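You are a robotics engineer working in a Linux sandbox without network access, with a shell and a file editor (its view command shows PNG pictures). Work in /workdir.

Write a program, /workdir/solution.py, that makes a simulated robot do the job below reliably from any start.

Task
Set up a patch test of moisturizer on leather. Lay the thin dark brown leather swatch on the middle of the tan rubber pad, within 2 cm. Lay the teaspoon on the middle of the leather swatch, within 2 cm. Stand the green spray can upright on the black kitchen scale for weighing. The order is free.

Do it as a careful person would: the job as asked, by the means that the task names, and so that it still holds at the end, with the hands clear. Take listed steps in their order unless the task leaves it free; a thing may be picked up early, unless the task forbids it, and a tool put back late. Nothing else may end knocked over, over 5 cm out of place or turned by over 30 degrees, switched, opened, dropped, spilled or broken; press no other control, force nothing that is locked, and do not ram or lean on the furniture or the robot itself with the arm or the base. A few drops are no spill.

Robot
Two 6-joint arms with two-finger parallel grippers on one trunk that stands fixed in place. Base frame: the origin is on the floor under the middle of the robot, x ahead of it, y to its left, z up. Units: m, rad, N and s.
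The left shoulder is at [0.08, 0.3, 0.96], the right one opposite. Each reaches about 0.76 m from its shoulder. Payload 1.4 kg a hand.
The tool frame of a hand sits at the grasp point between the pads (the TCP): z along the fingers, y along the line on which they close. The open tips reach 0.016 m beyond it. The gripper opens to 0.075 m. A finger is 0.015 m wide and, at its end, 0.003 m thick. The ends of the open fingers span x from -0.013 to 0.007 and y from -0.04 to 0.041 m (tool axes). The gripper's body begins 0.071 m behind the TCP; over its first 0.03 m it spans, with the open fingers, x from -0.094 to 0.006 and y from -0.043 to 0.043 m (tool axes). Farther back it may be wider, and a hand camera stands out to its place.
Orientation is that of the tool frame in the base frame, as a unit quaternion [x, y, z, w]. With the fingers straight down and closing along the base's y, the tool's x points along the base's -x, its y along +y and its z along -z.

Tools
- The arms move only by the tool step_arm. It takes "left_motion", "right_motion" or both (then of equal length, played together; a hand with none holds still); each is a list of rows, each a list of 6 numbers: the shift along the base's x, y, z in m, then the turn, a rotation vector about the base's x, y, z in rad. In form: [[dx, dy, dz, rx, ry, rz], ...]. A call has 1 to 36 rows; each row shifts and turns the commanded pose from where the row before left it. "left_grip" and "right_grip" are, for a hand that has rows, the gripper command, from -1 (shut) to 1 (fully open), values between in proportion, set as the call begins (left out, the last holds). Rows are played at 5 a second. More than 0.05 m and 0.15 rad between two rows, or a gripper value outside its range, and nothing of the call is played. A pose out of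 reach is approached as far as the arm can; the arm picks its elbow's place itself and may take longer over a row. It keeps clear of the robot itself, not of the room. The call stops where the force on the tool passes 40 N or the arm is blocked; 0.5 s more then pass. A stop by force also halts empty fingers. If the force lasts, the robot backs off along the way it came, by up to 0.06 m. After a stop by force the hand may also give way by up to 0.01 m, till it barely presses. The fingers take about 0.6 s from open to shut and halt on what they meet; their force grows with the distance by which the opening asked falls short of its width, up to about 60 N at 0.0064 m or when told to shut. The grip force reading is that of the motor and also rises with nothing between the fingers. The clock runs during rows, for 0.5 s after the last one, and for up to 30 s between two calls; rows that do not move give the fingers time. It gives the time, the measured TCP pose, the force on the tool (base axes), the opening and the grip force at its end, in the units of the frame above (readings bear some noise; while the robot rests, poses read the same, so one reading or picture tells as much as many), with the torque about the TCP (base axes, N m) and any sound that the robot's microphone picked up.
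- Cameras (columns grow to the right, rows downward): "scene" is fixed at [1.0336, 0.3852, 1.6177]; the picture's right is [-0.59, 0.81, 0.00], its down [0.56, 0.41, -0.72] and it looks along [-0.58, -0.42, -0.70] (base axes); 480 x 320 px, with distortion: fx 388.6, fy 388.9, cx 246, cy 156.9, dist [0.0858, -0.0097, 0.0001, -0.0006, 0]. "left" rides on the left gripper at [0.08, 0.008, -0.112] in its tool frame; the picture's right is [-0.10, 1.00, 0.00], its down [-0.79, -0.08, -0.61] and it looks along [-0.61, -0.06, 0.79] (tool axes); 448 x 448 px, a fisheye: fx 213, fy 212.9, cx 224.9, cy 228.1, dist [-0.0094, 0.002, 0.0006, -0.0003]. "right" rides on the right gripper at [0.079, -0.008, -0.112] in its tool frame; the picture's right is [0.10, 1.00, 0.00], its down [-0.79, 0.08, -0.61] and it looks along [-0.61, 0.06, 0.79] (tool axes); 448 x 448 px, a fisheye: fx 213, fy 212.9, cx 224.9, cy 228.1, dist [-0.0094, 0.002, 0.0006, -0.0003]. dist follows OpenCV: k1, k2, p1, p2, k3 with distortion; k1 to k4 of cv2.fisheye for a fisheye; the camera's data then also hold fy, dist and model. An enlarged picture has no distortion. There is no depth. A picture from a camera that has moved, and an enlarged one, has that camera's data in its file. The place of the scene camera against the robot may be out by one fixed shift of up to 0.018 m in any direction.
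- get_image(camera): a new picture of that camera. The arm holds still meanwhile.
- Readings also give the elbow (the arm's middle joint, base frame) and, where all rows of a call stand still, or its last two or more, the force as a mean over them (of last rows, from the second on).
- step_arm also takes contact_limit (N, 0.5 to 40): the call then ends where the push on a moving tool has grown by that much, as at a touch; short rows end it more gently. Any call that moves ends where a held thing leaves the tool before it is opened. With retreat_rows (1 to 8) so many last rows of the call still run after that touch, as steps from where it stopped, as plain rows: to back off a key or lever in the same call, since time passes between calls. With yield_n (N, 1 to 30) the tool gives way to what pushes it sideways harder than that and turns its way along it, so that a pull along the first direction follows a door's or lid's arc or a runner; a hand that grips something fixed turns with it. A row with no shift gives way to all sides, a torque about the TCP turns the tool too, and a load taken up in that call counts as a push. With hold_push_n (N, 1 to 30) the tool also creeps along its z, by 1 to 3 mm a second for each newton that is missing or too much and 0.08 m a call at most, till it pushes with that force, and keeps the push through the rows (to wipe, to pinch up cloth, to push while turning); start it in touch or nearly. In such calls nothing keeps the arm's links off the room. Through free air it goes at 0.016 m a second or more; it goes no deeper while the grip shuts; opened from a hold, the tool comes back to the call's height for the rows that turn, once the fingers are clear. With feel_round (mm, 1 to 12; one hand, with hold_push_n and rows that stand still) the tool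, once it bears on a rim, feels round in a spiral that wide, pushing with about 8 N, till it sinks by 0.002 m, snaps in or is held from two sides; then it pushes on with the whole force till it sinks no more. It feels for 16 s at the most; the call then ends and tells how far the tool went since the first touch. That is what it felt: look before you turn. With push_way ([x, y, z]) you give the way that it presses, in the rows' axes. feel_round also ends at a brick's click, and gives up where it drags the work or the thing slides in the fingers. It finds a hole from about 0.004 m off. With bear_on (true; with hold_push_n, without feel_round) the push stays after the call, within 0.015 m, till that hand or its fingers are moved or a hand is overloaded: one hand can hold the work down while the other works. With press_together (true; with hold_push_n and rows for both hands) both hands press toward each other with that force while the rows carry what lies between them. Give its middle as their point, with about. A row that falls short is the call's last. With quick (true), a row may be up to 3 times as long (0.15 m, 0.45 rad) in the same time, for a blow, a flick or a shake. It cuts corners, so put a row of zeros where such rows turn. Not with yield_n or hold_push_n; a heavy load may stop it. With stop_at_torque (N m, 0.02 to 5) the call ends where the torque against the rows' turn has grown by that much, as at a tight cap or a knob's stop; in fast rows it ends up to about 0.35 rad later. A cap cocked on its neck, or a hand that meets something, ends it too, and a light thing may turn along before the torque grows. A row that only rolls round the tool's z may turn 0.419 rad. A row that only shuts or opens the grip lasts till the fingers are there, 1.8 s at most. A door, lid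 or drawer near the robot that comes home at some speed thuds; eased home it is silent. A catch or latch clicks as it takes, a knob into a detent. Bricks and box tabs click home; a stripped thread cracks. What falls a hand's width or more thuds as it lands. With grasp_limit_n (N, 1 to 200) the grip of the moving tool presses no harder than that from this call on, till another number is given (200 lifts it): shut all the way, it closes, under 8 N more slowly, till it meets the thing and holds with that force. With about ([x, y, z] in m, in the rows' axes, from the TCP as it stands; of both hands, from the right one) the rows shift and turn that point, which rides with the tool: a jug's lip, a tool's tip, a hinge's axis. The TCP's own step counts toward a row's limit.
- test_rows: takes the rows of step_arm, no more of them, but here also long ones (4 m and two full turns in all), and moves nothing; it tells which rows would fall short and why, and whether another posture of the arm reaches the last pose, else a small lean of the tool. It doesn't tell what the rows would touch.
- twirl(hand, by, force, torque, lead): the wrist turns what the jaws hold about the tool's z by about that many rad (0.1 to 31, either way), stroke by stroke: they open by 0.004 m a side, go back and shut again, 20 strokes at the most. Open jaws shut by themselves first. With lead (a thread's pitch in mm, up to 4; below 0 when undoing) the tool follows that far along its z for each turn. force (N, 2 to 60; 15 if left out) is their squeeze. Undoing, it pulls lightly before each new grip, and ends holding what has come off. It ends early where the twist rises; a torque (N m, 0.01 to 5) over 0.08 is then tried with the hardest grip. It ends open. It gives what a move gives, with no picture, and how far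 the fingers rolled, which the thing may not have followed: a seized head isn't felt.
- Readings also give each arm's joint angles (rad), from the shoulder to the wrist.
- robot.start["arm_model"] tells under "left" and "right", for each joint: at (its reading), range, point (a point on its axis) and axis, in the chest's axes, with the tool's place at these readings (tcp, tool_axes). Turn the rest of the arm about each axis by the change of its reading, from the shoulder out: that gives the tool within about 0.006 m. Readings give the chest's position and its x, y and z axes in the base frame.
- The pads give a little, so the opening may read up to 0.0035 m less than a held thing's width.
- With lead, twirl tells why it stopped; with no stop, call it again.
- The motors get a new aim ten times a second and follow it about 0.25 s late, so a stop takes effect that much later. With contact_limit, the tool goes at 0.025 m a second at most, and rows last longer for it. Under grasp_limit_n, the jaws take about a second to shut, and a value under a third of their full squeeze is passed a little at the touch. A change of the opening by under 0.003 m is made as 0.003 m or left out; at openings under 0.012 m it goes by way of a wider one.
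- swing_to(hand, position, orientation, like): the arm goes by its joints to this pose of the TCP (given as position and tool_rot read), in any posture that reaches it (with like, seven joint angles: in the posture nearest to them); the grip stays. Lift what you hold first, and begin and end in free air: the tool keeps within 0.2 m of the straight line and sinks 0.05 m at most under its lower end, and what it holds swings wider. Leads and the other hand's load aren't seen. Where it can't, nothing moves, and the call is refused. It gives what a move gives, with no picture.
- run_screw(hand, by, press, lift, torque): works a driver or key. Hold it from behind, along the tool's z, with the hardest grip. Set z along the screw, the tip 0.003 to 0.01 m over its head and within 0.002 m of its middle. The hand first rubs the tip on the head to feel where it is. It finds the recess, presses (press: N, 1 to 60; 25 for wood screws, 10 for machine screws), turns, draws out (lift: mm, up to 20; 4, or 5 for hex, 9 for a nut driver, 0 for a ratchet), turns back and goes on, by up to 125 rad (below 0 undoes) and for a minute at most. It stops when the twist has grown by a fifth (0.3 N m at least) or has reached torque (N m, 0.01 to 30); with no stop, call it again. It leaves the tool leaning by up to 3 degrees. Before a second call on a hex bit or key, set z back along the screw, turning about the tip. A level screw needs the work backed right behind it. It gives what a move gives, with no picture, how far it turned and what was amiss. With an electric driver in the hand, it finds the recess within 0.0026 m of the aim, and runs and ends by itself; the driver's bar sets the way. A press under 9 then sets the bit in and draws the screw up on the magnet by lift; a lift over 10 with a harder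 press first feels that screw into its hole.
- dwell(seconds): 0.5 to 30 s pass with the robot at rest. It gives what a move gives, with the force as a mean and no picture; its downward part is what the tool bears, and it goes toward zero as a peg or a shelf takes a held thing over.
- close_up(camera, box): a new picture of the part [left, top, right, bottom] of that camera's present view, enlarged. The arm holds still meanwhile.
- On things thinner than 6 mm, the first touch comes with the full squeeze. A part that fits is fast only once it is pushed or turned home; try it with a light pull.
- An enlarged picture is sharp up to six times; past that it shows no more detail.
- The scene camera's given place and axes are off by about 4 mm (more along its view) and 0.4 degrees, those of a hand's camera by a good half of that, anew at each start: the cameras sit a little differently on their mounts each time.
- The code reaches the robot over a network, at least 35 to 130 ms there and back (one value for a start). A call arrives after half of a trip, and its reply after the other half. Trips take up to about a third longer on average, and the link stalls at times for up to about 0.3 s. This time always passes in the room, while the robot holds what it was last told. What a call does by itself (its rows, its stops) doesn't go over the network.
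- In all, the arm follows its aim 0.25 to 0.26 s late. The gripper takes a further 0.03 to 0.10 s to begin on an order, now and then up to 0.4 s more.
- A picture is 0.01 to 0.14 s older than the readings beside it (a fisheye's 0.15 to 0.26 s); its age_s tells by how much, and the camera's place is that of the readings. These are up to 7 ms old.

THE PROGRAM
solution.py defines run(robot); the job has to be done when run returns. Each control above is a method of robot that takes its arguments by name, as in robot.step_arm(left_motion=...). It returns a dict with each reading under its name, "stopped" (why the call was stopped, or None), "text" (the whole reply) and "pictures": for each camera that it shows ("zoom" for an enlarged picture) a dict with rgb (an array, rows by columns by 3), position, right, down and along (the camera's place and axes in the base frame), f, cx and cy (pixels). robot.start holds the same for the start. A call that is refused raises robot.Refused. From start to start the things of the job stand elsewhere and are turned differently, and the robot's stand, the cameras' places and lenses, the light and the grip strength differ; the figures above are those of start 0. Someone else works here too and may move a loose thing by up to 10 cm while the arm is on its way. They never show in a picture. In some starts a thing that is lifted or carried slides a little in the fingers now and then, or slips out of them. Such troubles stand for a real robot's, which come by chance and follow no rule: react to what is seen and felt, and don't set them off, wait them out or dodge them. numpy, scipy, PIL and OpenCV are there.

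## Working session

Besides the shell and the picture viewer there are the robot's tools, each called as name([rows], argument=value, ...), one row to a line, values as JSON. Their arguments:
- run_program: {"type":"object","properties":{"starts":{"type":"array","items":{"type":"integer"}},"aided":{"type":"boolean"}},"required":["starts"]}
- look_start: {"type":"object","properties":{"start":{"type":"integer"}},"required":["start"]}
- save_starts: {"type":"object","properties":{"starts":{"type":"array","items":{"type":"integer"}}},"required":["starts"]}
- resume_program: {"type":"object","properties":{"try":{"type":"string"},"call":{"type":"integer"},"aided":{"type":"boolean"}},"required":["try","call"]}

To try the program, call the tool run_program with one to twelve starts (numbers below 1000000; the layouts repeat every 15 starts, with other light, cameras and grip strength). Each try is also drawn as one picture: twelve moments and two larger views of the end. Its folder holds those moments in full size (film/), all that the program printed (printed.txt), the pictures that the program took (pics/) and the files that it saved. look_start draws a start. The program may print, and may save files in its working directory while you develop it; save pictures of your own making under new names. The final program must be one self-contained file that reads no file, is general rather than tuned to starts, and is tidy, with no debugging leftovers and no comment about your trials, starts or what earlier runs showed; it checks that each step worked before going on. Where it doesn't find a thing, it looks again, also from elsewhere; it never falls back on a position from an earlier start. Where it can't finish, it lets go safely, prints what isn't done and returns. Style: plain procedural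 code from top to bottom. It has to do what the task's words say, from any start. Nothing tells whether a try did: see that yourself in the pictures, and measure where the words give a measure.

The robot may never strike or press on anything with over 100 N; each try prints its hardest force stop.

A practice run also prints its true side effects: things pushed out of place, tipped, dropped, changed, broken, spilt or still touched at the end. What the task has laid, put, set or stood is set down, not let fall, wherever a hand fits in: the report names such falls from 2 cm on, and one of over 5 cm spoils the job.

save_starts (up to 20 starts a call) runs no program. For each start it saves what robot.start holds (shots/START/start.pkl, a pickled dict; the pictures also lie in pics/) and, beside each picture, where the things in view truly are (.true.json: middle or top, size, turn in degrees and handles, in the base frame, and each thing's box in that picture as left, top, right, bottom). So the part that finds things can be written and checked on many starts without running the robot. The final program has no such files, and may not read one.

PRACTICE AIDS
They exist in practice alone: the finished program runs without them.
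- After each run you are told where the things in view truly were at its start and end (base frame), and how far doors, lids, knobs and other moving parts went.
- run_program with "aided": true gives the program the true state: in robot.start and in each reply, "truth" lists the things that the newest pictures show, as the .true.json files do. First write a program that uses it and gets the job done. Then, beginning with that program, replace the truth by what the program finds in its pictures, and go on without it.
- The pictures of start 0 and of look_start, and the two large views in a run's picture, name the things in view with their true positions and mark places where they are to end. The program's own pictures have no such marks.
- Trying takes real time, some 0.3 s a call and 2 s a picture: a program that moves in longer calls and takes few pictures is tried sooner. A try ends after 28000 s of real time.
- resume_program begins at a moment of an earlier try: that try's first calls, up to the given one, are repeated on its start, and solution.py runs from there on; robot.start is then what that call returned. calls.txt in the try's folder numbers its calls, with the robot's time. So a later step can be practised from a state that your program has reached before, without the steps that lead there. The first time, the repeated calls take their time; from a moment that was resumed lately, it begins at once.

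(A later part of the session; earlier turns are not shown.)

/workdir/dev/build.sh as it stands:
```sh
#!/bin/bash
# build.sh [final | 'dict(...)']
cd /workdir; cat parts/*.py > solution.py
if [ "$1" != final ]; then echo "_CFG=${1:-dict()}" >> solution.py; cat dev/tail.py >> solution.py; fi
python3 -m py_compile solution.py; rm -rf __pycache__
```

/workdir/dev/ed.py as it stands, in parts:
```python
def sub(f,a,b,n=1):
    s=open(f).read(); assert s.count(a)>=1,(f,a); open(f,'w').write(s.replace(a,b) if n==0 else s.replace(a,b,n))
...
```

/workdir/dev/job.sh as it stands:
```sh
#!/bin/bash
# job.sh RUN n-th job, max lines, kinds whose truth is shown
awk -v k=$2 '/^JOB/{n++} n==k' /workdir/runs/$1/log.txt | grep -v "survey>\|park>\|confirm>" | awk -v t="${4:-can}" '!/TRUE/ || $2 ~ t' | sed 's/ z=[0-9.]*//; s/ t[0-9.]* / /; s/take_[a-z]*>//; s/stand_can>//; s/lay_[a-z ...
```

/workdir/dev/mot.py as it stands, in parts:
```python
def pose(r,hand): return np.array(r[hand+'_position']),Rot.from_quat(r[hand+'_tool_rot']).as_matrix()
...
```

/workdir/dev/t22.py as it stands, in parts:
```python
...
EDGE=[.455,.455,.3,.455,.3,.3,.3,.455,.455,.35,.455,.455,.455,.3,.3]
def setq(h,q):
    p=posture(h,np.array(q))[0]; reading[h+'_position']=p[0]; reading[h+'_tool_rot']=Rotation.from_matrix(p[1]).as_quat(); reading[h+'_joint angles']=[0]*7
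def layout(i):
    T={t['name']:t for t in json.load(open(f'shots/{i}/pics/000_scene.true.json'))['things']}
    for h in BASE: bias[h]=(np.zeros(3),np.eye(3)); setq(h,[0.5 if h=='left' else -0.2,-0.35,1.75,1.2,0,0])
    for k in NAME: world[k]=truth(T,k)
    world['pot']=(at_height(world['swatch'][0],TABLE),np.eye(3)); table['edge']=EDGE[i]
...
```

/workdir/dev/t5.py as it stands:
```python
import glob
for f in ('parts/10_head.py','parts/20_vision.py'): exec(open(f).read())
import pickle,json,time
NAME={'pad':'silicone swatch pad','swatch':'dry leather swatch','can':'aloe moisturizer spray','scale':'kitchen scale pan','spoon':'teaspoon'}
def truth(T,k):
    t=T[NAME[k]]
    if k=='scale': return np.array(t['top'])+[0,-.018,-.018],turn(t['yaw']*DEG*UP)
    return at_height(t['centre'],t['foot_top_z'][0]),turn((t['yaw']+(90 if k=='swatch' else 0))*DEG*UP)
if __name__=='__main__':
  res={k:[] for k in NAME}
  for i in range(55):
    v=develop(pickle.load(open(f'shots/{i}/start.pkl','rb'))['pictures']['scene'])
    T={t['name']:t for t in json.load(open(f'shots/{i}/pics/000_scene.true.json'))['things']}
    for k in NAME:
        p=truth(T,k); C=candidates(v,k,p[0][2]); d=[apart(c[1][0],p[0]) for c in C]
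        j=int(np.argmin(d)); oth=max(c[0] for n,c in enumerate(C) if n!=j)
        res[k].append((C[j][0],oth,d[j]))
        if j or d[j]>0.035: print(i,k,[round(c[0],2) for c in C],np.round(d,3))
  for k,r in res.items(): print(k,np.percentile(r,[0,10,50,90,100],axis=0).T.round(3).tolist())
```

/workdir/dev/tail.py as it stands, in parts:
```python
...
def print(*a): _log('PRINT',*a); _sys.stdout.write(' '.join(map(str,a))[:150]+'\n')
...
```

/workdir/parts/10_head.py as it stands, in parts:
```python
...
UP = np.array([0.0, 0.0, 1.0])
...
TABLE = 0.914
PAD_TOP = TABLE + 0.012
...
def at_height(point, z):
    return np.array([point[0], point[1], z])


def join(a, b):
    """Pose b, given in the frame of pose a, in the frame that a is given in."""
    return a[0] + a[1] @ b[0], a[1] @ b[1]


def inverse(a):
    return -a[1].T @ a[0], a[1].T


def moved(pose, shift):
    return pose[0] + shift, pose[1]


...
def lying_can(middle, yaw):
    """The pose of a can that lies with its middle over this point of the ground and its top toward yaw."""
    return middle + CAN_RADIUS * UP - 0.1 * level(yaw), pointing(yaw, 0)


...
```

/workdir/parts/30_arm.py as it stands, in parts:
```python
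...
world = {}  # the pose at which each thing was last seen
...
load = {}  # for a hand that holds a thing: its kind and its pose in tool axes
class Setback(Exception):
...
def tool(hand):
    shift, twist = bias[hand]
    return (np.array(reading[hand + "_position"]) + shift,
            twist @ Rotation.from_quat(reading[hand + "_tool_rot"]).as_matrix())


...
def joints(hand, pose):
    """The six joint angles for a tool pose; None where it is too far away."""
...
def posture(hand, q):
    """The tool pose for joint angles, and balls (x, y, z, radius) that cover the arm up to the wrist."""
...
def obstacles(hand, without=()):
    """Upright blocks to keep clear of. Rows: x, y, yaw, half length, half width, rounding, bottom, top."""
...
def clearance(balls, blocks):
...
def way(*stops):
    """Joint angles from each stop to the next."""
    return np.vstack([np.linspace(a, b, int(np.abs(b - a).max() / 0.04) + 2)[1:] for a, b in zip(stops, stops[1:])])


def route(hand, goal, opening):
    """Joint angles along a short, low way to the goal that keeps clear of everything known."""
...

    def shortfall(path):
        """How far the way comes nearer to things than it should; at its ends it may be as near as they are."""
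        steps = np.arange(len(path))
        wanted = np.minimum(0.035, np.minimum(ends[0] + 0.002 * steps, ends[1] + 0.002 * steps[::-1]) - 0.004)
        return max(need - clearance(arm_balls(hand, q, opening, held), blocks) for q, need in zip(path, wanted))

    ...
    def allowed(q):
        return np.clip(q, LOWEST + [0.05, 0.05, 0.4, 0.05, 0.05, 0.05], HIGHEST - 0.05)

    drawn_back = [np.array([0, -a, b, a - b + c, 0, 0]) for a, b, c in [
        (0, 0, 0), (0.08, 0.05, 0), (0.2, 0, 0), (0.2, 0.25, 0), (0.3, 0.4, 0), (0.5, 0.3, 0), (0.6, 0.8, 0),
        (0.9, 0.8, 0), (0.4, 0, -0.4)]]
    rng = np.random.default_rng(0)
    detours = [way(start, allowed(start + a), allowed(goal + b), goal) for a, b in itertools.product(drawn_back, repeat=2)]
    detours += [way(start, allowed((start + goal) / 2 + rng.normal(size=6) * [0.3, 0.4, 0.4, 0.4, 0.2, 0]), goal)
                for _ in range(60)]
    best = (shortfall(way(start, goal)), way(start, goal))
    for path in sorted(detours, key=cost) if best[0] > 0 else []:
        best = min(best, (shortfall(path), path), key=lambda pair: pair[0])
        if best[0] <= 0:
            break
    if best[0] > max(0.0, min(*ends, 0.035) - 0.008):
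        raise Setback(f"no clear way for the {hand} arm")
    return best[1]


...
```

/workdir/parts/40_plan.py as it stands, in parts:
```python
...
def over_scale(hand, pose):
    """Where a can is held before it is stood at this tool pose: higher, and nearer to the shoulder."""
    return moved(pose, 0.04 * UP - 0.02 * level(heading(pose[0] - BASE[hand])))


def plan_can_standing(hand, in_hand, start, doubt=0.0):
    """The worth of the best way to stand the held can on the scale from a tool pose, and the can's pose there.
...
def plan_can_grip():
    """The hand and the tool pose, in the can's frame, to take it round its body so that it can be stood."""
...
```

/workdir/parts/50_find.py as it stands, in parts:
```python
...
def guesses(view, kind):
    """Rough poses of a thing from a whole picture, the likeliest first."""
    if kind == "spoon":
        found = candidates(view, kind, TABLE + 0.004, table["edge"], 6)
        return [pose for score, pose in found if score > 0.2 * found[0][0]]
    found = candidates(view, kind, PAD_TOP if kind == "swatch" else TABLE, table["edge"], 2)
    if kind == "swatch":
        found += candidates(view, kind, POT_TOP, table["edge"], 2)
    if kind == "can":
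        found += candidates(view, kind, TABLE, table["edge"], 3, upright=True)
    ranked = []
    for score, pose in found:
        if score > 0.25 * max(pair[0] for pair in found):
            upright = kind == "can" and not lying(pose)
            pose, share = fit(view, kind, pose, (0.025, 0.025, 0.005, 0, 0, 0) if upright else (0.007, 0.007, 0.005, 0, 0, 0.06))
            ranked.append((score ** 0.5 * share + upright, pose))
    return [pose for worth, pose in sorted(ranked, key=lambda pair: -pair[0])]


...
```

```bash
cd /workdir && dev/job.sh 020_start9 4 45 can 170; echo; dev/job.sh 020_start12 3 100 "can|pot|swatch" 170
```

```text
JOB can {'pad': '[517 226 914]', 'scale': '[731 -19 914]', 'swatch': '[514 -78 1009]', 'pot': '[514 -78 914]', 'can': '[483 -298 940]', 'spoon': '[445 441 914]'}
c101 travel r n17 d=[123 -50 -56] p=[427 -408 1030] F=[-3.3, 2.3, -2.6] gap=0.075/0.0 
  fit#53 hand locate_hand can=0.96 at [368 -327 1124] d=[-4 -8 4] rot=[1.2 0.4 1.7]
  fit#54 hand locate_hand can=0.96 at [477 -298 944] d=[-0 -0 0] rot=[0.  0.  0.1]
c103 move r n4 d=[29 -9 -32] p=[461 -415 996] F=[-4.2, 1.7, -1.8] gap=0.075/0.1 
c104 move r n2 d=[-2 2 -1] p=[459 -413 997] F=[-4.1, 0.0, -1.4] gap=0.075/0.1 
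  fit#55 hand locate_hand can=1.00 at [418 -326 1097] d=[2 3 0] rot=[ 0.  -0.1  0.2]
  fit#56 hand locate_hand can=1.00 at [485 -295 940] d=[0 0 -0] rot=[-0.  0. -0.]
c106 move r n2 d=[6 2 -10] p=[461 -413 986] F=[-2.6, 1.5, -0.8] gap=0.075/0.0 
c107 move r n6 d=[17 -3 -42] p=[479 -416 945] F=[-5.0, 1.9, -1.4] gap=0.075/0.0 
  fit#57 hand locate_hand can=0.93 at [452 -335 1053] d=[2 1 -1] rot=[ 0.  -0.1 -0.1]
  fit#58 hand locate_hand can=0.93 at [486 -297 939] d=[0 0 -0] rot=[-0. -0. -0.]
c109 grip r n7 d=[0 0 0] p=[477 -417 946] F=[-0.55, -0.15, 0.87] gap=0.051/57.1 
    TRUE can [0.477, -0.389, 0.94] 178.0 90 [0.904, 0.975]
c110 move r n4 d=[0 0 40] p=[474 -417 978] F=[-4.3, 1.8, -4.2] gap=0.051/57.0 
    TRUE can [0.474, -0.389, 0.971] 178.0 90 [0.935, 1.007]
c111 move r n2 d=[3 0 8] p=[476 -418 984] F=[-5.7, 2.3, -5.3] gap=0.051/57.0 
    TRUE can [0.476, -0.39, 0.977] 179.0 90 [0.941, 1.013]
c112 travel r n36 d=[138 365 337] p=[555 -371 1033] F=[-0.7, -0.6, 0.2] gap=0.0/39.8 stopped in row 7 (right hand): the held thing left the tool
    TRUE can [0.634, -0.376, 0.94] -8.0 90 [0.909, 0.971]
PRINT the can has slipped out of the right hand
c113  r n3 d=[0 0 0] p=[555 -371 1033] F=[1.47, -0.59, 0.64] gap=0.024/0.0 
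    TRUE can [0.642, -0.377, 0.94] -12.0 90 [0.904, 0.976]
c114 withdraw>move r n8 d=[-35 -2 75] p=[523 -373 1101] F=[-0.7, 0.5, -2.1] gap=0.024/0.1 
  fit#59 zoom find>measure>fit_either_way pad=1.00 at [510 224 907] d=[-7 -2 -7] rot=[0. 0. 0.]
  fit#60 zoom find>measure>fit_either_way scale=0.92 at [712 -38 887] d=[-20 -19 -27] rot=[0. 0. 0.]
  fit#61 zoom find>measure>fit_either_way swatch=1.00 at [501 -88 998] d=[-13 -10 -11] rot=[0. 0. 0.]
  fit#62 zoom find>measure>fit_either_way swatch=0.91 at [498 -90 995] d=[-3 -2 -2] rot=[ 0.   0.  -0.7]
  fit#63 zoom find>measure>fit_either_way can=0.13 at [534 -262 934] d=[11 -4 -6] rot=[0.  0.  3.6]
  fit#64 zoom find>measure>fit_either_way can=0.15 at [629 -461 925] d=[18 -4 -10] rot=[0.  0.  1.1]
  fit#65 zoom find>measure>fit_either_way can=0.12 at [697 -351 912] d=[1 -0 -0] rot=[ 0.   0.  -0.1]
  fit#66 zoom find>measure>fit_either_way can=0.15 at [741 -283 910] d=[1 -0 -3] rot=[0.  0.  0.3]
  fit#67 zoom find>measure>fit_either_way can=0.11 at [643 -423 911] d=[3 -0 -2] rot=[ 0.  0. -0.]
  fit#68 zoom find>measure>fit_either_way can=0.45 at [611 -501 930] d=[1 -0 -5] rot=[0.  0.  2.5]
  fit#69 zoom find>measure>fit_either_way can=0.93 at [670 -285 943] d=[2 15 13] rot=[0. 0. 4.]
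  fit#70 zoom find>measure>fit_either_way can=0.93 at [671 -282 945] d=[5 7 5] rot=[0. 0. 0.]
  fit#71 zoom find>measure>fit_either_way can=0.44 at [620 -487 940] d=[-9 1 -5] rot=[ 0.  0. -4.]
  fit#72 zoom find>measure>fit_either_way spoon=0.86 at [441 441 910] d=[-4 -0 -4] rot=[0. 0. 0.]

JOB can {'pad': '[532 195 914]', 'scale': '[753 -65 914]', 'swatch': '[602 -84 1009]', 'pot': '[602 -84 914]', 'can': '[471 -255 940]', 'spoon': '[581 409 914]'}
c79 travel r n14 d=[158 -18 -57] p=[452 -377 1029] F=[-3.7, 1.6, -2.5] gap=0.0749/0.1 
c80 travel>move r n2 d=[7 -1 4] p=[461 -379 1033] F=[-3.9, 2.1, -2.5] gap=0.0749/0.1 
  fit#39 hand locate_hand scale=0.32 can=0.97 at [387 -306 1136] d=[6 8 10] rot=[-0.3  3.2  1.5]
  fit#40 hand locate_hand can=0.94 at [465 -246 946] d=[-0 -0 0] rot=[0.  0.  0.1]
c82 move r n4 d=[26 13 -31] p=[483 -376 996] F=[-5.8, 1.8, -2.2] gap=0.0749/0.0 
  fit#41 hand locate_hand scale=0.32 can=0.99 at [417 -314 1101] d=[0 -1 2] rot=[0.2 0.5 0.1]
  fit#42 hand locate_hand can=0.97 at [469 -255 942] d=[-0 -0 0] rot=[0.1 0.  0.1]
c84 move r n2 d=[5 2 -8] p=[491 -376 988] F=[-1.1, -0.3, -0.3] gap=0.0749/0.0 
c85 move r n2 d=[-2 2 -1] p=[489 -375 983] F=[0.0, -0.2, -0.9] gap=0.0749/0.1 
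c86 move r n2 d=[-0 1 3] p=[490 -374 984] F=[4.2, -2.4, 0.8] gap=0.0749/0.2 
c87 move r n6 d=[13 4 -40] p=[501 -369 950] F=[-7.2, 0.9, -2.5] gap=0.0749/0.0 
c88 move r n2 d=[2 -1 -6] p=[502 -368 945] F=[-5.2, 1.7, -1.0] gap=0.0749/0.0 
  fit#43 hand locate_hand can=0.89 at [450 -310 1059] d=[-1 -2 1] rot=[ 0.2  0.1 -0.1]
  fit#44 hand locate_hand can=0.88 at [469 -257 941] d=[-0 -0 0] rot=[0.1 0.  0. ]
c90 grip r n7 d=[0 0 0] p=[504 -366 944] F=[-5.47, 0.23, -0.27] gap=0.0509/57.2 
    TRUE can [0.508, -0.332, 0.94] 17.0 90 [0.908, 0.972]
c91 move r n4 d=[0 0 40] p=[503 -367 975] F=[-7.5, 1.1, -5.5] gap=0.0509/57.0 
    TRUE can [0.507, -0.333, 0.97] 17.0 90 [0.938, 1.003]
c92 move r n2 d=[1 1 9] p=[503 -367 975] F=[-6.2, 0.8, -4.7] gap=0.0509/56.9  right hand out of reach, approached as far as the arm can: row 1 (row 1: joint 4 at its end 
c93 move r n2 d=[1 1 9] p=[505 -367 972] F=[3.8, -1.3, -2.4] gap=0.0509/57.0 
    TRUE can [0.509, -0.333, 0.968] 17.0 90 [0.935, 1.0]
PRINT no clear way for the right arm
c94 move r n3 d=[0 0 20] p=[505 -367 972] F=[4.5, -2.7, -1.6] gap=0.0509/56.6  right hand out of reach, approached as far as the arm can: row 1 (row 1: joint 4 at its end
  fit#45 zoom find>measure>fit_either_way pad=1.00 at [531 194 911] d=[-1 -1 -3] rot=[ 0.  0. -0.]
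  fit#46 zoom find>measure>fit_either_way scale=0.96 at [751 -71 905] d=[-2 -6 -9] rot=[ 0.  0. -0.]
  fit#47 zoom find>measure>fit_either_way swatch=0.98 at [599 -89 1002] d=[-3 -6 -7] rot=[ 0.  0. -0.]
  fit#48 zoom find>measure>fit_either_way swatch=0.78 at [599 -89 1002] d=[0 0 0] rot=[ 0.   0.  -0.7]
  fit#49 zoom find>measure>fit_either_way spoon=0.93 at [579 408 908] d=[-3 -0 -6] rot=[ 0.  0. -0.]
PRINT no clear way for the right arm
c100 move r n3 d=[0 0 20] p=[504 -367 976] F=[12.1, -3.1, 2.4] gap=0.0509/57.4  right hand out of reach, approached as far as the arm can: row 1 (row 1: joint 4 at its en
    TRUE can [0.508, -0.333, 0.971] 18.0 90 [0.939, 1.004]
c101 travel r n2 d=[0 1 7] p=[502 -366 980] F=[-6.7, 0.6, -5.9] gap=0.0509/57.1 
    TRUE can [0.506, -0.332, 0.975] 19.0 90 [0.943, 1.008]
  fit#50 zoom find>measure>fit_either_way pad=1.00 at [531 194 911] d=[-1 -1 -3] rot=[ 0.  0. -0.]
  fit#51 zoom find>measure>fit_either_way scale=0.96 at [751 -71 905] d=[-2 -6 -9] rot=[ 0.  0. -0.]
  fit#52 zoom find>measure>fit_either_way swatch=0.98 at [599 -89 1002] d=[-3 -6 -7] rot=[0. 0. 0.]
  fit#53 zoom find>measure>fit_either_way swatch=0.77 at [599 -89 1002] d=[0 1 1] rot=[ 0.   0.  -0.7]
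  fit#54 zoom find>measure>fit_either_way spoon=0.93 at [579 408 908] d=[-2 -0 -6] rot=[ 0.  0. -0.]
PRINT no clear way for the right arm
c107 move r n3 d=[0 0 20] p=[502 -366 980] F=[1.4, -0.4, -3.2] gap=0.0509/56.9  right hand out of reach, approached as far as the arm can: row 1 (row 1: joint 4 at its en
c108 travel r n2 d=[2 -0 4] p=[501 -366 980] F=[0.9, -0.2, -2.9] gap=0.0509/56.9  right hand out of reach, approached as far as the arm can: row 1 (row 1: joint 4 at its 
    TRUE can [0.506, -0.332, 0.975] 18.0 90 [0.943, 1.008]
  fit#55 zoom find>measure>fit_either_way pad=1.00 at [531 194 911] d=[-1 -1 -3] rot=[0. 0. 0.]
  fit#56 zoom find>measure>fit_either_way scale=0.96 at [751 -71 905] d=[-2 -6 -9] rot=[ 0.  0. -0.]
  fit#57 zoom find>measure>fit_either_way swatch=0.97 at [599 -89 1002] d=[-3 -6 -7] rot=[ 0.  0. -0.]
  fit#58 zoom find>measure>fit_either_way swatch=0.80 at [599 -89 1002] d=[0 0 0] rot=[ 0.   0.  -0.7]
  fit#59 zoom find>measure>fit_either_way spoon=0.94 at [579 408 908] d=[-3 -0 -6] rot=[ 0.  0. -0.]
PRINT no clear way for the right arm
c114 move r n3 d=[0 0 20] p=[501 -366 983] F=[-0.9, -0.1, -4.9] gap=0.0509/56.6  right hand out of reach, approached as far as the arm can: row 1 (row 1: joint 4 at its e
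    TRUE can [0.505, -0.332, 0.978] 18.0 90 [0.945, 1.011]
c115 travel r n2 d=[3 -0 1] p=[502 -366 984] F=[-2.5, 1.3, -3.9] gap=0.0509/57.2 
    TRUE can [0.506, -0.332, 0.98] 19.0 90 [0.947, 1.012]
  fit#60 zoom find>measure>fit_either_way pad=1.00 at [531 194 911] d=[-1 -1 -3] rot=[ 0.  0. -0.]
  fit#61 zoom find>measure>fit_either_way scale=0.96 at [751 -71 905] d=[-2 -6 -9] rot=[0. 0. 0.]
  fit#62 zoom find>measure>fit_either_way swatch=0.97 at [599 -89 1002] d=[-3 -6 -7] rot=[ 0.  0. -0.]
  fit#63 zoom find>measure>fit_either_way swatch=0.78 at [599 -89 1002] d=[0 0 0] rot=[ 0.   0.  -0.7]
  fit#64 zoom find>measure>fit_either_way spoon=0.93 at [579 408 908] d=[-3 -0 -6] rot=[0. 0. 0.]
PRINT no clear way for the right arm
c121 move r n3 d=[0 0 20] p=[502 -366 984] F=[-2.2, -0.6, -3.6] gap=0.0509/56.9  right hand out of reach, approached as far as the arm can: row 1 (row 1: joint 4 at its e
c122 travel r n2 d=[2 -0 -0] p=[502 -366 984] F=[-0.8, 0.7, -3.2] gap=0.0509/57.1 
c123 lower r n2 d=[0 -0 -8] p=[505 -367 982] F=[5.2, -1.5, 0.3] gap=0.0509/56.7 
    TRUE can [0.509, -0.333, 0.977] 20.0 89 [0.944, 1.01]
c124 lower r n2 d=[-2 0 -8] p=[503 -366 967] F=[7.3, -1.8, 0.0] gap=0.0509/56.5 
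    TRUE can [0.507, -0.332, 0.963] 18.0 90 [0.93, 0.995]
c125 lower r n2 d=[0 0 -4] p=[503 -366 965] F=[7.3, -1.7, -0.5] gap=0.0509/56.9 
    TRUE can [0.507, -0.332, 0.961] 18.0 90 [0.928, 0.993]
c126 lower r n2 d=[0 -0 -4] p=[504 -366 963] F=[6.7, -0.7, 0.9] gap=0.0509/56.9 
    TRUE can [0.508, -0.332, 0.959] 19.0 90 [0.926, 0.991]
c127 lower r n2 d=[-0 0 -4] p=[503 -366 958] F=[6.2, -2.3, -1.3] gap=0.0509/56.3 
    TRUE can [0.507, -0.332, 0.953] 18.0 90 [0.921, 0.986]
c128 lower r n2 d=[1 -0 -4] p=[504 -366 954] F=[6.7, -1.9, -0.5] gap=0.0509/56.5 
    TRUE can [0.508, -0.332, 0.949] 19.0 90 [0.917, 0.982]
c129 lower r n2 d=[0 -0 -4] p=[504 -366 951] F=[5.0, -2.9, -0.2] gap=0.0509/56.9 
    TRUE can [0.508, -0.332, 0.946] 19.0 90 [0.914, 0.979]
c130 lower r n2 d=[-0 -0 -4] p=[504 -366 945] F=[7.3, -2.6, 0.2] gap=0.0509/57.4 
    TRUE can [0.508, -0.332, 0.941] 19.0 90 [0.908, 0.973]
c131 lower r n2 d=[0 0 -4] p=[504 -367 945] F=[-2.6, 0.6, -2.7] gap=0.0509/56.5 
c132 lower r n2 d=[0 0 -4] p=[504 -365 944] F=[7.4, -2.5, 1.7] gap=0.0509/56.7 
    TRUE can [0.508, -0.33, 0.94] 17.0 90 [0.908, 0.972]
c133 lower r n2 d=[0 0 -4] p=[504 -365 944] F=[5.9, -1.7, 2.8] gap=0.0509/57.1 
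    TRUE can [0.508, -0.329, 0.94] 17.0 90 [0.908, 0.971]
c134 let_go r n3 d=[0 0 0] p=[504 -365 944] F=[-0.22, 0.08, -0.09] gap=0.0749/0.1 
    TRUE can [0.502, -0.332, 0.94] -163.0 90 [0.913, 0.967]
c135 move r n3 d=[0 0 56] p=[504 -362 1002] F=[0.3, -1.5, 1.0] gap=0.0749/0.0  right hand out of reach, approached as far as the arm can: row 2 (row 2: joint 4 at its end
  fit#65 zoom find>measure>fit_either_way pad=1.00 at [531 194 911] d=[-1 -1 -3] rot=[0. 0. 0.]
  fit#66 zoom find>measure>fit_either_way scale=0.94 at [751 -71 905] d=[-2 -6 -9] rot=[ 0.  0. -0.]
  fit#67 zoom find>measure>fit_either_way swatch=0.98 at [599 -89 1002] d=[-3 -6 -7] rot=[0. 0. 0.]
  fit#68 zoom find>measure>fit_either_way swatch=0.77 at [599 -89 1002] d=[0 1 1] rot=[ 0.   0.  -0.8]
  fit#69 zoom find>measure>fit_either_way can=0.99 at [471 -244 950] d=[-0 9 10] rot=[0.  0.  0.8]
  fit#70 zoom find>measure>fit_either_way can=0.51 at [524 -441 951] d=[-8 3 2] rot=[ 0.   0.  -4.4]
  fit#71 zoom find>measure>fit_either_way spoon=0.93 at [579 408 908] d=[-3 -0 -6] rot=[ 0.  0. -0.]
```

View /workdir/runs/020_start12/film.png

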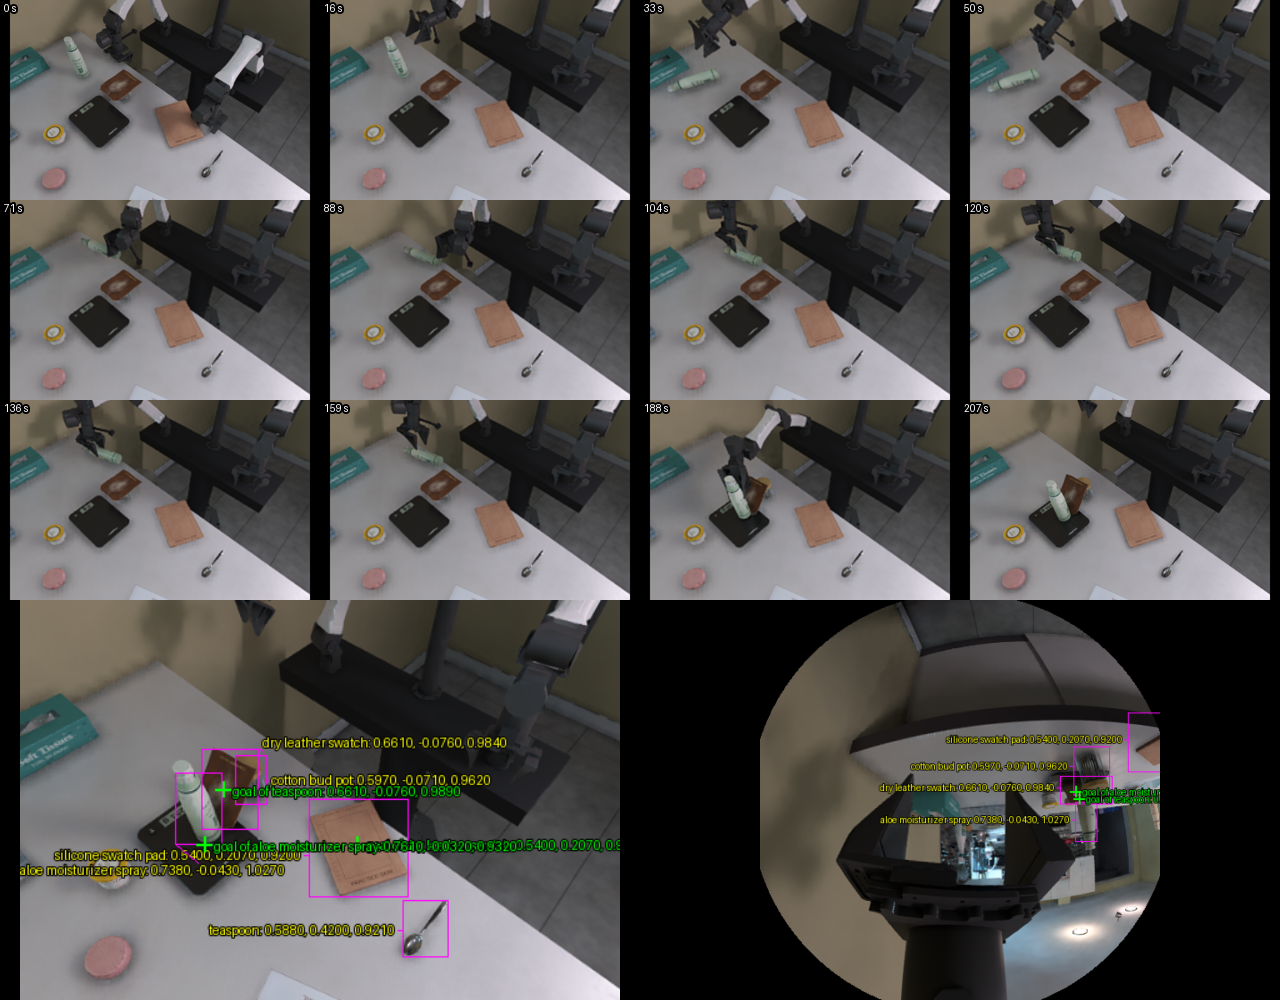

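```bash
cd /workdir && cat dev/ed.py; cat dev/t22.py; cat dev/t18.py; dev/job.sh 020_start12 4 60 "can|pot|swatch" 150 | grep -v "fit#"
```

```text
def sub(f,a,b,n=1):
    s=open(f).read(); assert s.count(a)>=1,(f,a); open(f,'w').write(s.replace(a,b) if n==0 else s.replace(a,b,n))
def cut(f,a,b,new):
    s=open(f).read(); i=s.index(a); j=s.index(b,i) if b else len(s); open(f,'w').write(s[:i]+new+s[j:])
H,V,A,P,F,S=['/workdir/parts/'+n for n in ('10_head.py','20_vision.py','30_arm.py','40_plan.py','50_find.py','60_steps.py')]
exec(open('dev/t18.py').read().split("def one")[0])
import time
EDGE=[.455,.455,.3,.455,.3,.3,.3,.455,.455,.35,.455,.455,.455,.3,.3]
def setq(h,q):
    p=posture(h,np.array(q))[0]; reading[h+'_position']=p[0]; reading[h+'_tool_rot']=Rotation.from_matrix(p[1]).as_quat(); reading[h+'_joint angles']=[0]*7
def layout(i):
    T={t['name']:t for t in json.load(open(f'shots/{i}/pics/000_scene.true.json'))['things']}
    for h in BASE: bias[h]=(np.zeros(3),np.eye(3)); setq(h,[0.5 if h=='left' else -0.2,-0.35,1.75,1.2,0,0])
    for k in NAME: world[k]=truth(T,k)
    world['pot']=(at_height(world['swatch'][0],TABLE),np.eye(3)); table['edge']=EDGE[i]
def one(i):
    layout(i); world['swatch']=(at_height(world['pad'][0],PAD_TOP),np.eye(3)); c0=world['can'][0]; s=f'{i} e{EDGE[i]} can{c0[:2]}:'; t0=time.time()
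    for yaw in (0,35,-35,80,-80,140,-140):
        world['can']=lying_can(c0+0.11*level(yaw*DEG),yaw*DEG)
        B=obstacles('right',('can','table'))
        if world['can'][0][0]+.09*np.cos(yaw*DEG)<EDGE[i] or clearance(np.array([[*(world['can'][0]+z*level(yaw*DEG)),.026] for z in (.026,.08,.14,.19)]),B)<0: continue
        try: h,g=plan_can_grip(); r='direct'
        except Setback:
            try:
                h,g=plan_can_fetch(); w,c=plan_can_relay(h,inverse(g)); world['can']=c; r=f"relay({c[0][0]+.1*c[1][0,2]:.2f},{heading(c[1][:,2])/DEG:.0f})"
                plan_can_grip()
            except Setback as e: r='NO:'+str(e)[10:17]
        s+=f' {yaw}:{r}'
    return s+f' {time.time()-t0:.0f}s'
if __name__=='__main__':
  with Pool() as P:
    for s in P.map(one,range(15)): print(s)
import os; os.environ['OMP_NUM_THREADS']='1'; os.environ['OPENBLAS_NUM_THREADS']='1'
import sys,glob,pickle,json
for f in sorted(glob.glob('/workdir/parts/*.py')): exec(open(f).read())
exec(open('dev/t5.py').read().split("import pickle,json,time")[1].split("if __name__")[0])
cv2.setNumThreads(1)
from multiprocessing import Pool
def one(i):
    v=develop(pickle.load(open(f'shots/{i}/start.pkl','rb'))['pictures']['scene'])
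    T={t['name']:t for t in json.load(open(f'shots/{i}/pics/000_scene.true.json'))['things']}
    world.clear(); out=[]
    for k in NAME:
        p=truth(T,k)
        if k in sys.argv[1].split(','):
            G=guesses(v,k); d=[apart(g[0],p[0]) for g in G]
            if not d or d[0]>0.035: out.append((i,k,np.round(d,2).tolist()))
        note(k,p)
    return out
with Pool() as P:
    for o in P.map(one,range(55)):
        for x in o: print(*x)
JOB can {'pad': '[532 195 914]', 'scale': '[753 -65 914]', 'swatch': '[602 -84 1009]', 'pot': '[602 -84 914]', 'can': '[466 -255 940]', 'spoon': '[581
c143 travel r n13 d=[155 -1 -42] p=[447 -368 1031] F=[-6.5, 2.2, -3.9] gap=0.0749/0.0 
c144 travel>move r n2 d=[6 -2 1] p=[455 -371 1033] F=[-0.9, 0.0, -0.9] gap=0.0749/0.0 
c146 move r n5 d=[28 2 -40] p=[482 -372 998] F=[-5.5, 1.0, -1.7] gap=0.0749/0.0 
c147 move r n2 d=[-2 2 -3] p=[482 -369 996] F=[0.1, -0.9, 1.4] gap=0.0749/0.0 
c149 move r n2 d=[1 -0 -9] p=[482 -370 984] F=[-4.8, 1.4, -2.9] gap=0.0749/0.1 
c150 move r n2 d=[3 -0 2] p=[484 -371 986] F=[-5.0, 2.0, -2.2] gap=0.0749/0.0 
c151 move r n6 d=[15 3 -42] p=[500 -368 944] F=[-6.9, 1.3, -2.0] gap=0.0749/0.0 
c153 grip r n7 d=[0 0 0] p=[501 -367 944] F=[-1.09, -0.32, 0.69] gap=0.0509/56.7 
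    TRUE can [0.504, -0.33, 0.94] 18.0 90 [0.913, 0.967]
c154 move r n4 d=[0 0 40] p=[500 -367 976] F=[-11.5, 1.7, -6.9] gap=0.0509/57.1 
    TRUE can [0.503, -0.331, 0.972] 16.0 90 [0.945, 1.0]
c155 travel r n36 d=[132 101 342] p=[640 -264 1302] F=[-3.7, -1.3, -4.3] gap=0.0509/56.7 
    TRUE can [0.644, -0.236, 1.293] -166.0 19 [1.192, 1.393]
c156 travel r n23 d=[75 180 -229] p=[708 -89 1078] F=[0.6, -0.8, -0.8] gap=0.0509/56.6 
    TRUE swatch [0.666, -0.078, 0.985] -88.0 44 [0.931, 1.039]
    TRUE can [0.712, -0.065, 1.065] -149.0 4 [0.968, 1.162]
    TRUE pot [0.605, -0.07, 0.962] -90.0 0 [0.914, 1.009]
c160 stand_can r n5 d=[0 0 0] p=[709 -83 1079] F=[0.4, 0.9, 0.2] gap=0.0509/56.6 
    TRUE swatch [0.676, -0.073, 0.981] -82.0 40 [0.931, 1.031]
    TRUE can [0.711, -0.054, 1.066] -144.0 2 [0.969, 1.163]
c161 lower r n2 d=[7 2 -8] p=[715 -83 1063] F=[-7.6, -1.4, -2.8] gap=0.0509/56.9 
    TRUE swatch [0.661, -0.075, 0.984] -81.0 43 [0.931, 1.037]
    TRUE can [0.716, -0.053, 1.049] -144.0 2 [0.952, 1.146]
    TRUE pot [0.598, -0.071, 0.962] -90.0 0 [0.914, 1.009]
c162 lower r n2 d=[13 4 -4] p=[729 -78 1066] F=[-1.7, -0.3, -1.9] gap=0.0509/56.7 
    TRUE swatch [0.683, -0.072, 0.976] -80.0 35 [0.931, 1.02]
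    TRUE can [0.732, -0.05, 1.052] -144.0 2 [0.955, 1.149]
c163 lower r n2 d=[-0 -0 -4] p=[730 -79 1052] F=[0.6, -0.4, -0.6] gap=0.0509/56.1 
    TRUE swatch [0.665, -0.075, 0.982] -80.0 41 [0.931, 1.034]
    TRUE can [0.732, -0.05, 1.038] -144.0 2 [0.941, 1.135]
    TRUE pot [0.597, -0.071, 0.962] -90.0 0 [0.914, 1.009]
c164 lower r n2 d=[0 0 -4] p=[730 -79 1047] F=[1.1, 1.2, -1.7] gap=0.0509/56.9 
    TRUE swatch [0.661, -0.076, 0.984] -80.0 43 [0.931, 1.038]
    TRUE can [0.732, -0.05, 1.033] -144.0 2 [0.936, 1.13]
c165 lower r n2 d=[0 0 -4] p=[730 -79 1047] F=[4.7, 1.1, -0.5] gap=0.0509/56.8 
c166 lower r n2 d=[0 0 -4] p=[730 -79 1042] F=[4.0, 0.8, -0.5] gap=0.0509/57.3 
    TRUE swatch [0.658, -0.076, 0.986] -81.0 45 [0.931, 1.04]
    TRUE can [0.732, -0.05, 1.028] -144.0 2 [0.931, 1.125]
c167 lower r n2 d=[0 0 -4] p=[730 -79 1042] F=[6.4, 1.0, -1.1] gap=0.0509/56.6 
    TRUE swatch [0.659, -0.076, 0.985] -81.0 44 [0.931, 1.039]
    TRUE can [0.733, -0.05, 1.029] -144.0 3 [0.931, 1.126]
c168 lower r n2 d=[0 0 -4] p=[730 -79 1042] F=[5.0, 1.2, -0.2] gap=0.0509/56.7 
    TRUE swatch [0.66, -0.076, 0.985] -81.0 44 [0.931, 1.038]
    TRUE can [0.733, -0.049, 1.029] -143.0 3 [0.931, 1.126]
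c169 lower r n2 d=[0 0 -4] p=[730 -79 1042] F=[5.6, 1.6, -0.6] gap=0.0509/57.2 
    TRUE swatch [0.66, -0.076, 0.985] -81.0 43 [0.931, 1.038]
c171 let_go r n3 d=[0 0 0] p=[730 -78 1041] F=[-0.14, 0.1, -0.04] gap=0.0749/0.1 
    TRUE swatch [0.661, -0.076, 0.984] -81.0 43 [0.931, 1.037]
    TRUE can [0.738, -0.043, 1.027] -142.0 0 [0.932, 1.123]
c172 let_go>withdraw>move r n7 d=[-43 -49 15] p=[688 -127 1062] F=[6.8, 1.5, 0.7] gap=0.0749/0.1 
```

```bash
cd /workdir && sed -i "s/    world.clear(); out=\[\]/    world.clear(); out=[]; table['edge']=table_edge(v)/" dev/t18.py && (time python3 dev/t18.py can,spoon,swatch,pad,scale) 2>&1 | tail -20
cat > dev/t23.py <<'EOF'
exec(open('dev/t22.py').read().split("def one(i)")[0])
import time
def one(i):
    layout(i); world['swatch']=(at_height(world['pad'][0],PAD_TOP),np.eye(3)); c0=world['can'][0]; s=f'{i}:'; 
    rng=np.random.default_rng(i); n=0
    for _ in range(40):
        load.clear()
        world['can']=lying_can(np.array([rng.uniform(EDGE[i]+.04,0.55),rng.uniform(-.45,-.2),TABLE]),rng.uniform(-2.2,2.2))
        B=obstacles('right',('can','table')); a=world['can'][1][:,2]
        if clearance(np.array([[*(world['can'][0]+z*a),.026] for z in (.026,.08,.14,.19)]),B)<0: continue
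        try: h,g=plan_can_grip()
        except Setback: continue
        p=moved(join(world['can'],g),0.032*UP); setq(h,joints(h,p)); load[h]=('can',inverse(g)); t0=time.time()
        try:
            stood=plan_can_standing(h,load[h][1],tool(h))[1]
            r=route(h,joints(h,over_scale(h,join(stood,g))),0.05); s+=f' {len(r)}/{max(posture(h,q)[0][0][2] for q in r):.2f}/{time.time()-t0:.0f}s'
        except Setback as e: s+=f' NO({time.time()-t0:.0f}s)'
        setq(h,[0.5 if h=='left' else -0.2,-0.35,1.75,1.2,0,0])
        n+=1
        if n>=5: break
    return s
with Pool() as P:
    for s in P.map(one,range(15)): print(s)
EOF
nproc; python3 dev/t23.py
```

```text
22 swatch [0.14, 0.02, 0.15, 0.06]
22 can [0.04, 0.1, 0.08, 0.24, 0.16]
22 spoon [0.14, 0.54, 0.02, 0.58, 0.12, 0.61]
25 spoon [0.47, 0.4, 0.02, 0.43, 0.35, 0.49]
26 swatch [0.11, 0.01, 0.15, 0.07]
28 swatch [0.08, 0.01, 0.07, 0.13]
37 can [0.04, 0.05, 0.03, 0.17, 0.24]
38 can [0.04, 0.03, 0.02, 0.15, 0.22]
39 swatch [0.12, 0.01, 0.07, 0.1]
41 swatch [0.1, 0.02, 0.08, 0.15]
46 swatch [0.1, 0.01, 0.11, 0.06]
49 spoon [0.15, 0.02, 0.29, 0.16, 0.81, 0.23]
50 can [0.04, 0.03, 0.05, 0.2, 0.14]
53 swatch [0.1, 0.01, 0.11, 0.06]
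54 swatch [0.09, 0.02, 0.08, 0.1]
54 can [0.04, 0.02, 0.05, 0.13, 0.21]

real	1m45.618s
user	3m19.495s
sys	0m5.624s
2
0: 45/1.15/1s 48/1.13/1s 56/1.12/1s 41/1.10/1s 58/1.18/2s
1: 58/1.18/2s 53/1.18/1s 38/1.14/1s 50/1.14/1s 55/1.15/1s
2: 42/1.09/1s 59/1.11/1s 57/1.11/1s 42/1.09/1s 48/1.18/1s
3: 40/1.10/1s 40/1.13/1s 52/1.15/1s 56/1.09/1s 51/1.12/1s
4: 48/1.10/1s 55/1.09/1s 45/1.09/1s 58/1.11/1s 54/1.09/1s
5: 51/1.17/1s 45/1.18/1s 48/1.18/1s 45/1.17/1s 49/1.11/1s
6: 44/1.12/1s 49/1.09/1s 66/1.33/2s 56/1.10/1s 44/1.09/1s
7: 59/1.16/1s 61/1.14/1s 64/1.16/1s 48/1.16/1s 59/1.16/1s
8: 41/1.10/1s 40/1.11/1s 59/1.34/2s 38/1.14/1s 56/1.34/2s
9: 49/1.13/1s 44/1.19/1s 57/1.10/1s 44/1.18/1s 36/1.10/1s
10: 39/1.11/1s 40/1.13/1s 48/1.15/1s 35/1.18/1s 50/1.11/1s
11: 50/1.09/1s 50/1.09/1s 38/1.15/1s 64/1.11/1s 39/1.16/1s
12: 46/1.12/1s 39/1.14/1s 46/1.11/1s 46/1.11/1s 52/1.18/1s
13: 46/1.09/1s 50/1.10/1s 46/1.10/1s 32/1.09/1s 43/1.09/1s
14: 44/1.35/2s 46/1.09/1s 52/1.16/1s 46/1.18/1s 46/1.09/1s
```

```bash
cd /workdir && python3 - <<'EOF'
exec(open('dev/ed.py').read())
sub(A,'''    def shortfall(path):
        """How far''','''    def shortfall(path, enough=0.035):
        """How far''')
sub(A,'wanted = np.minimum(0.035, np.minimum','wanted = np.minimum(enough, np.minimum')
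sub(A,'''    detours += [way(start, allowed((start + goal) / 2 + rng.normal(size=6) * [0.3, 0.4, 0.4, 0.4, 0.2, 0]), goal)
                for _ in range(60)]
''','''    detours += [way(start, *(allowed(start + t * (goal - start) + rng.normal(size=6) * [0.3, 0.4, 0.4, 0.4, 0.2, 0])
                             for t in stops), goal) for stops in [(0.5,), (0.2, 0.8)] * 60]
''')
sub(A,'    if best[0] > max(0.0, min(*ends, 0.035) - 0.008):\n','    if shortfall(best[1], 0.01) > 0:\n')
sub(F,'ranked.append((score ** 0.5 * share + upright, pose))','ranked.append((score ** 0.5 * share + (upright or pose[0][2] > TABLE + 0.055), pose))')
EOF
dev/build.sh
```

```text
(no output)
```

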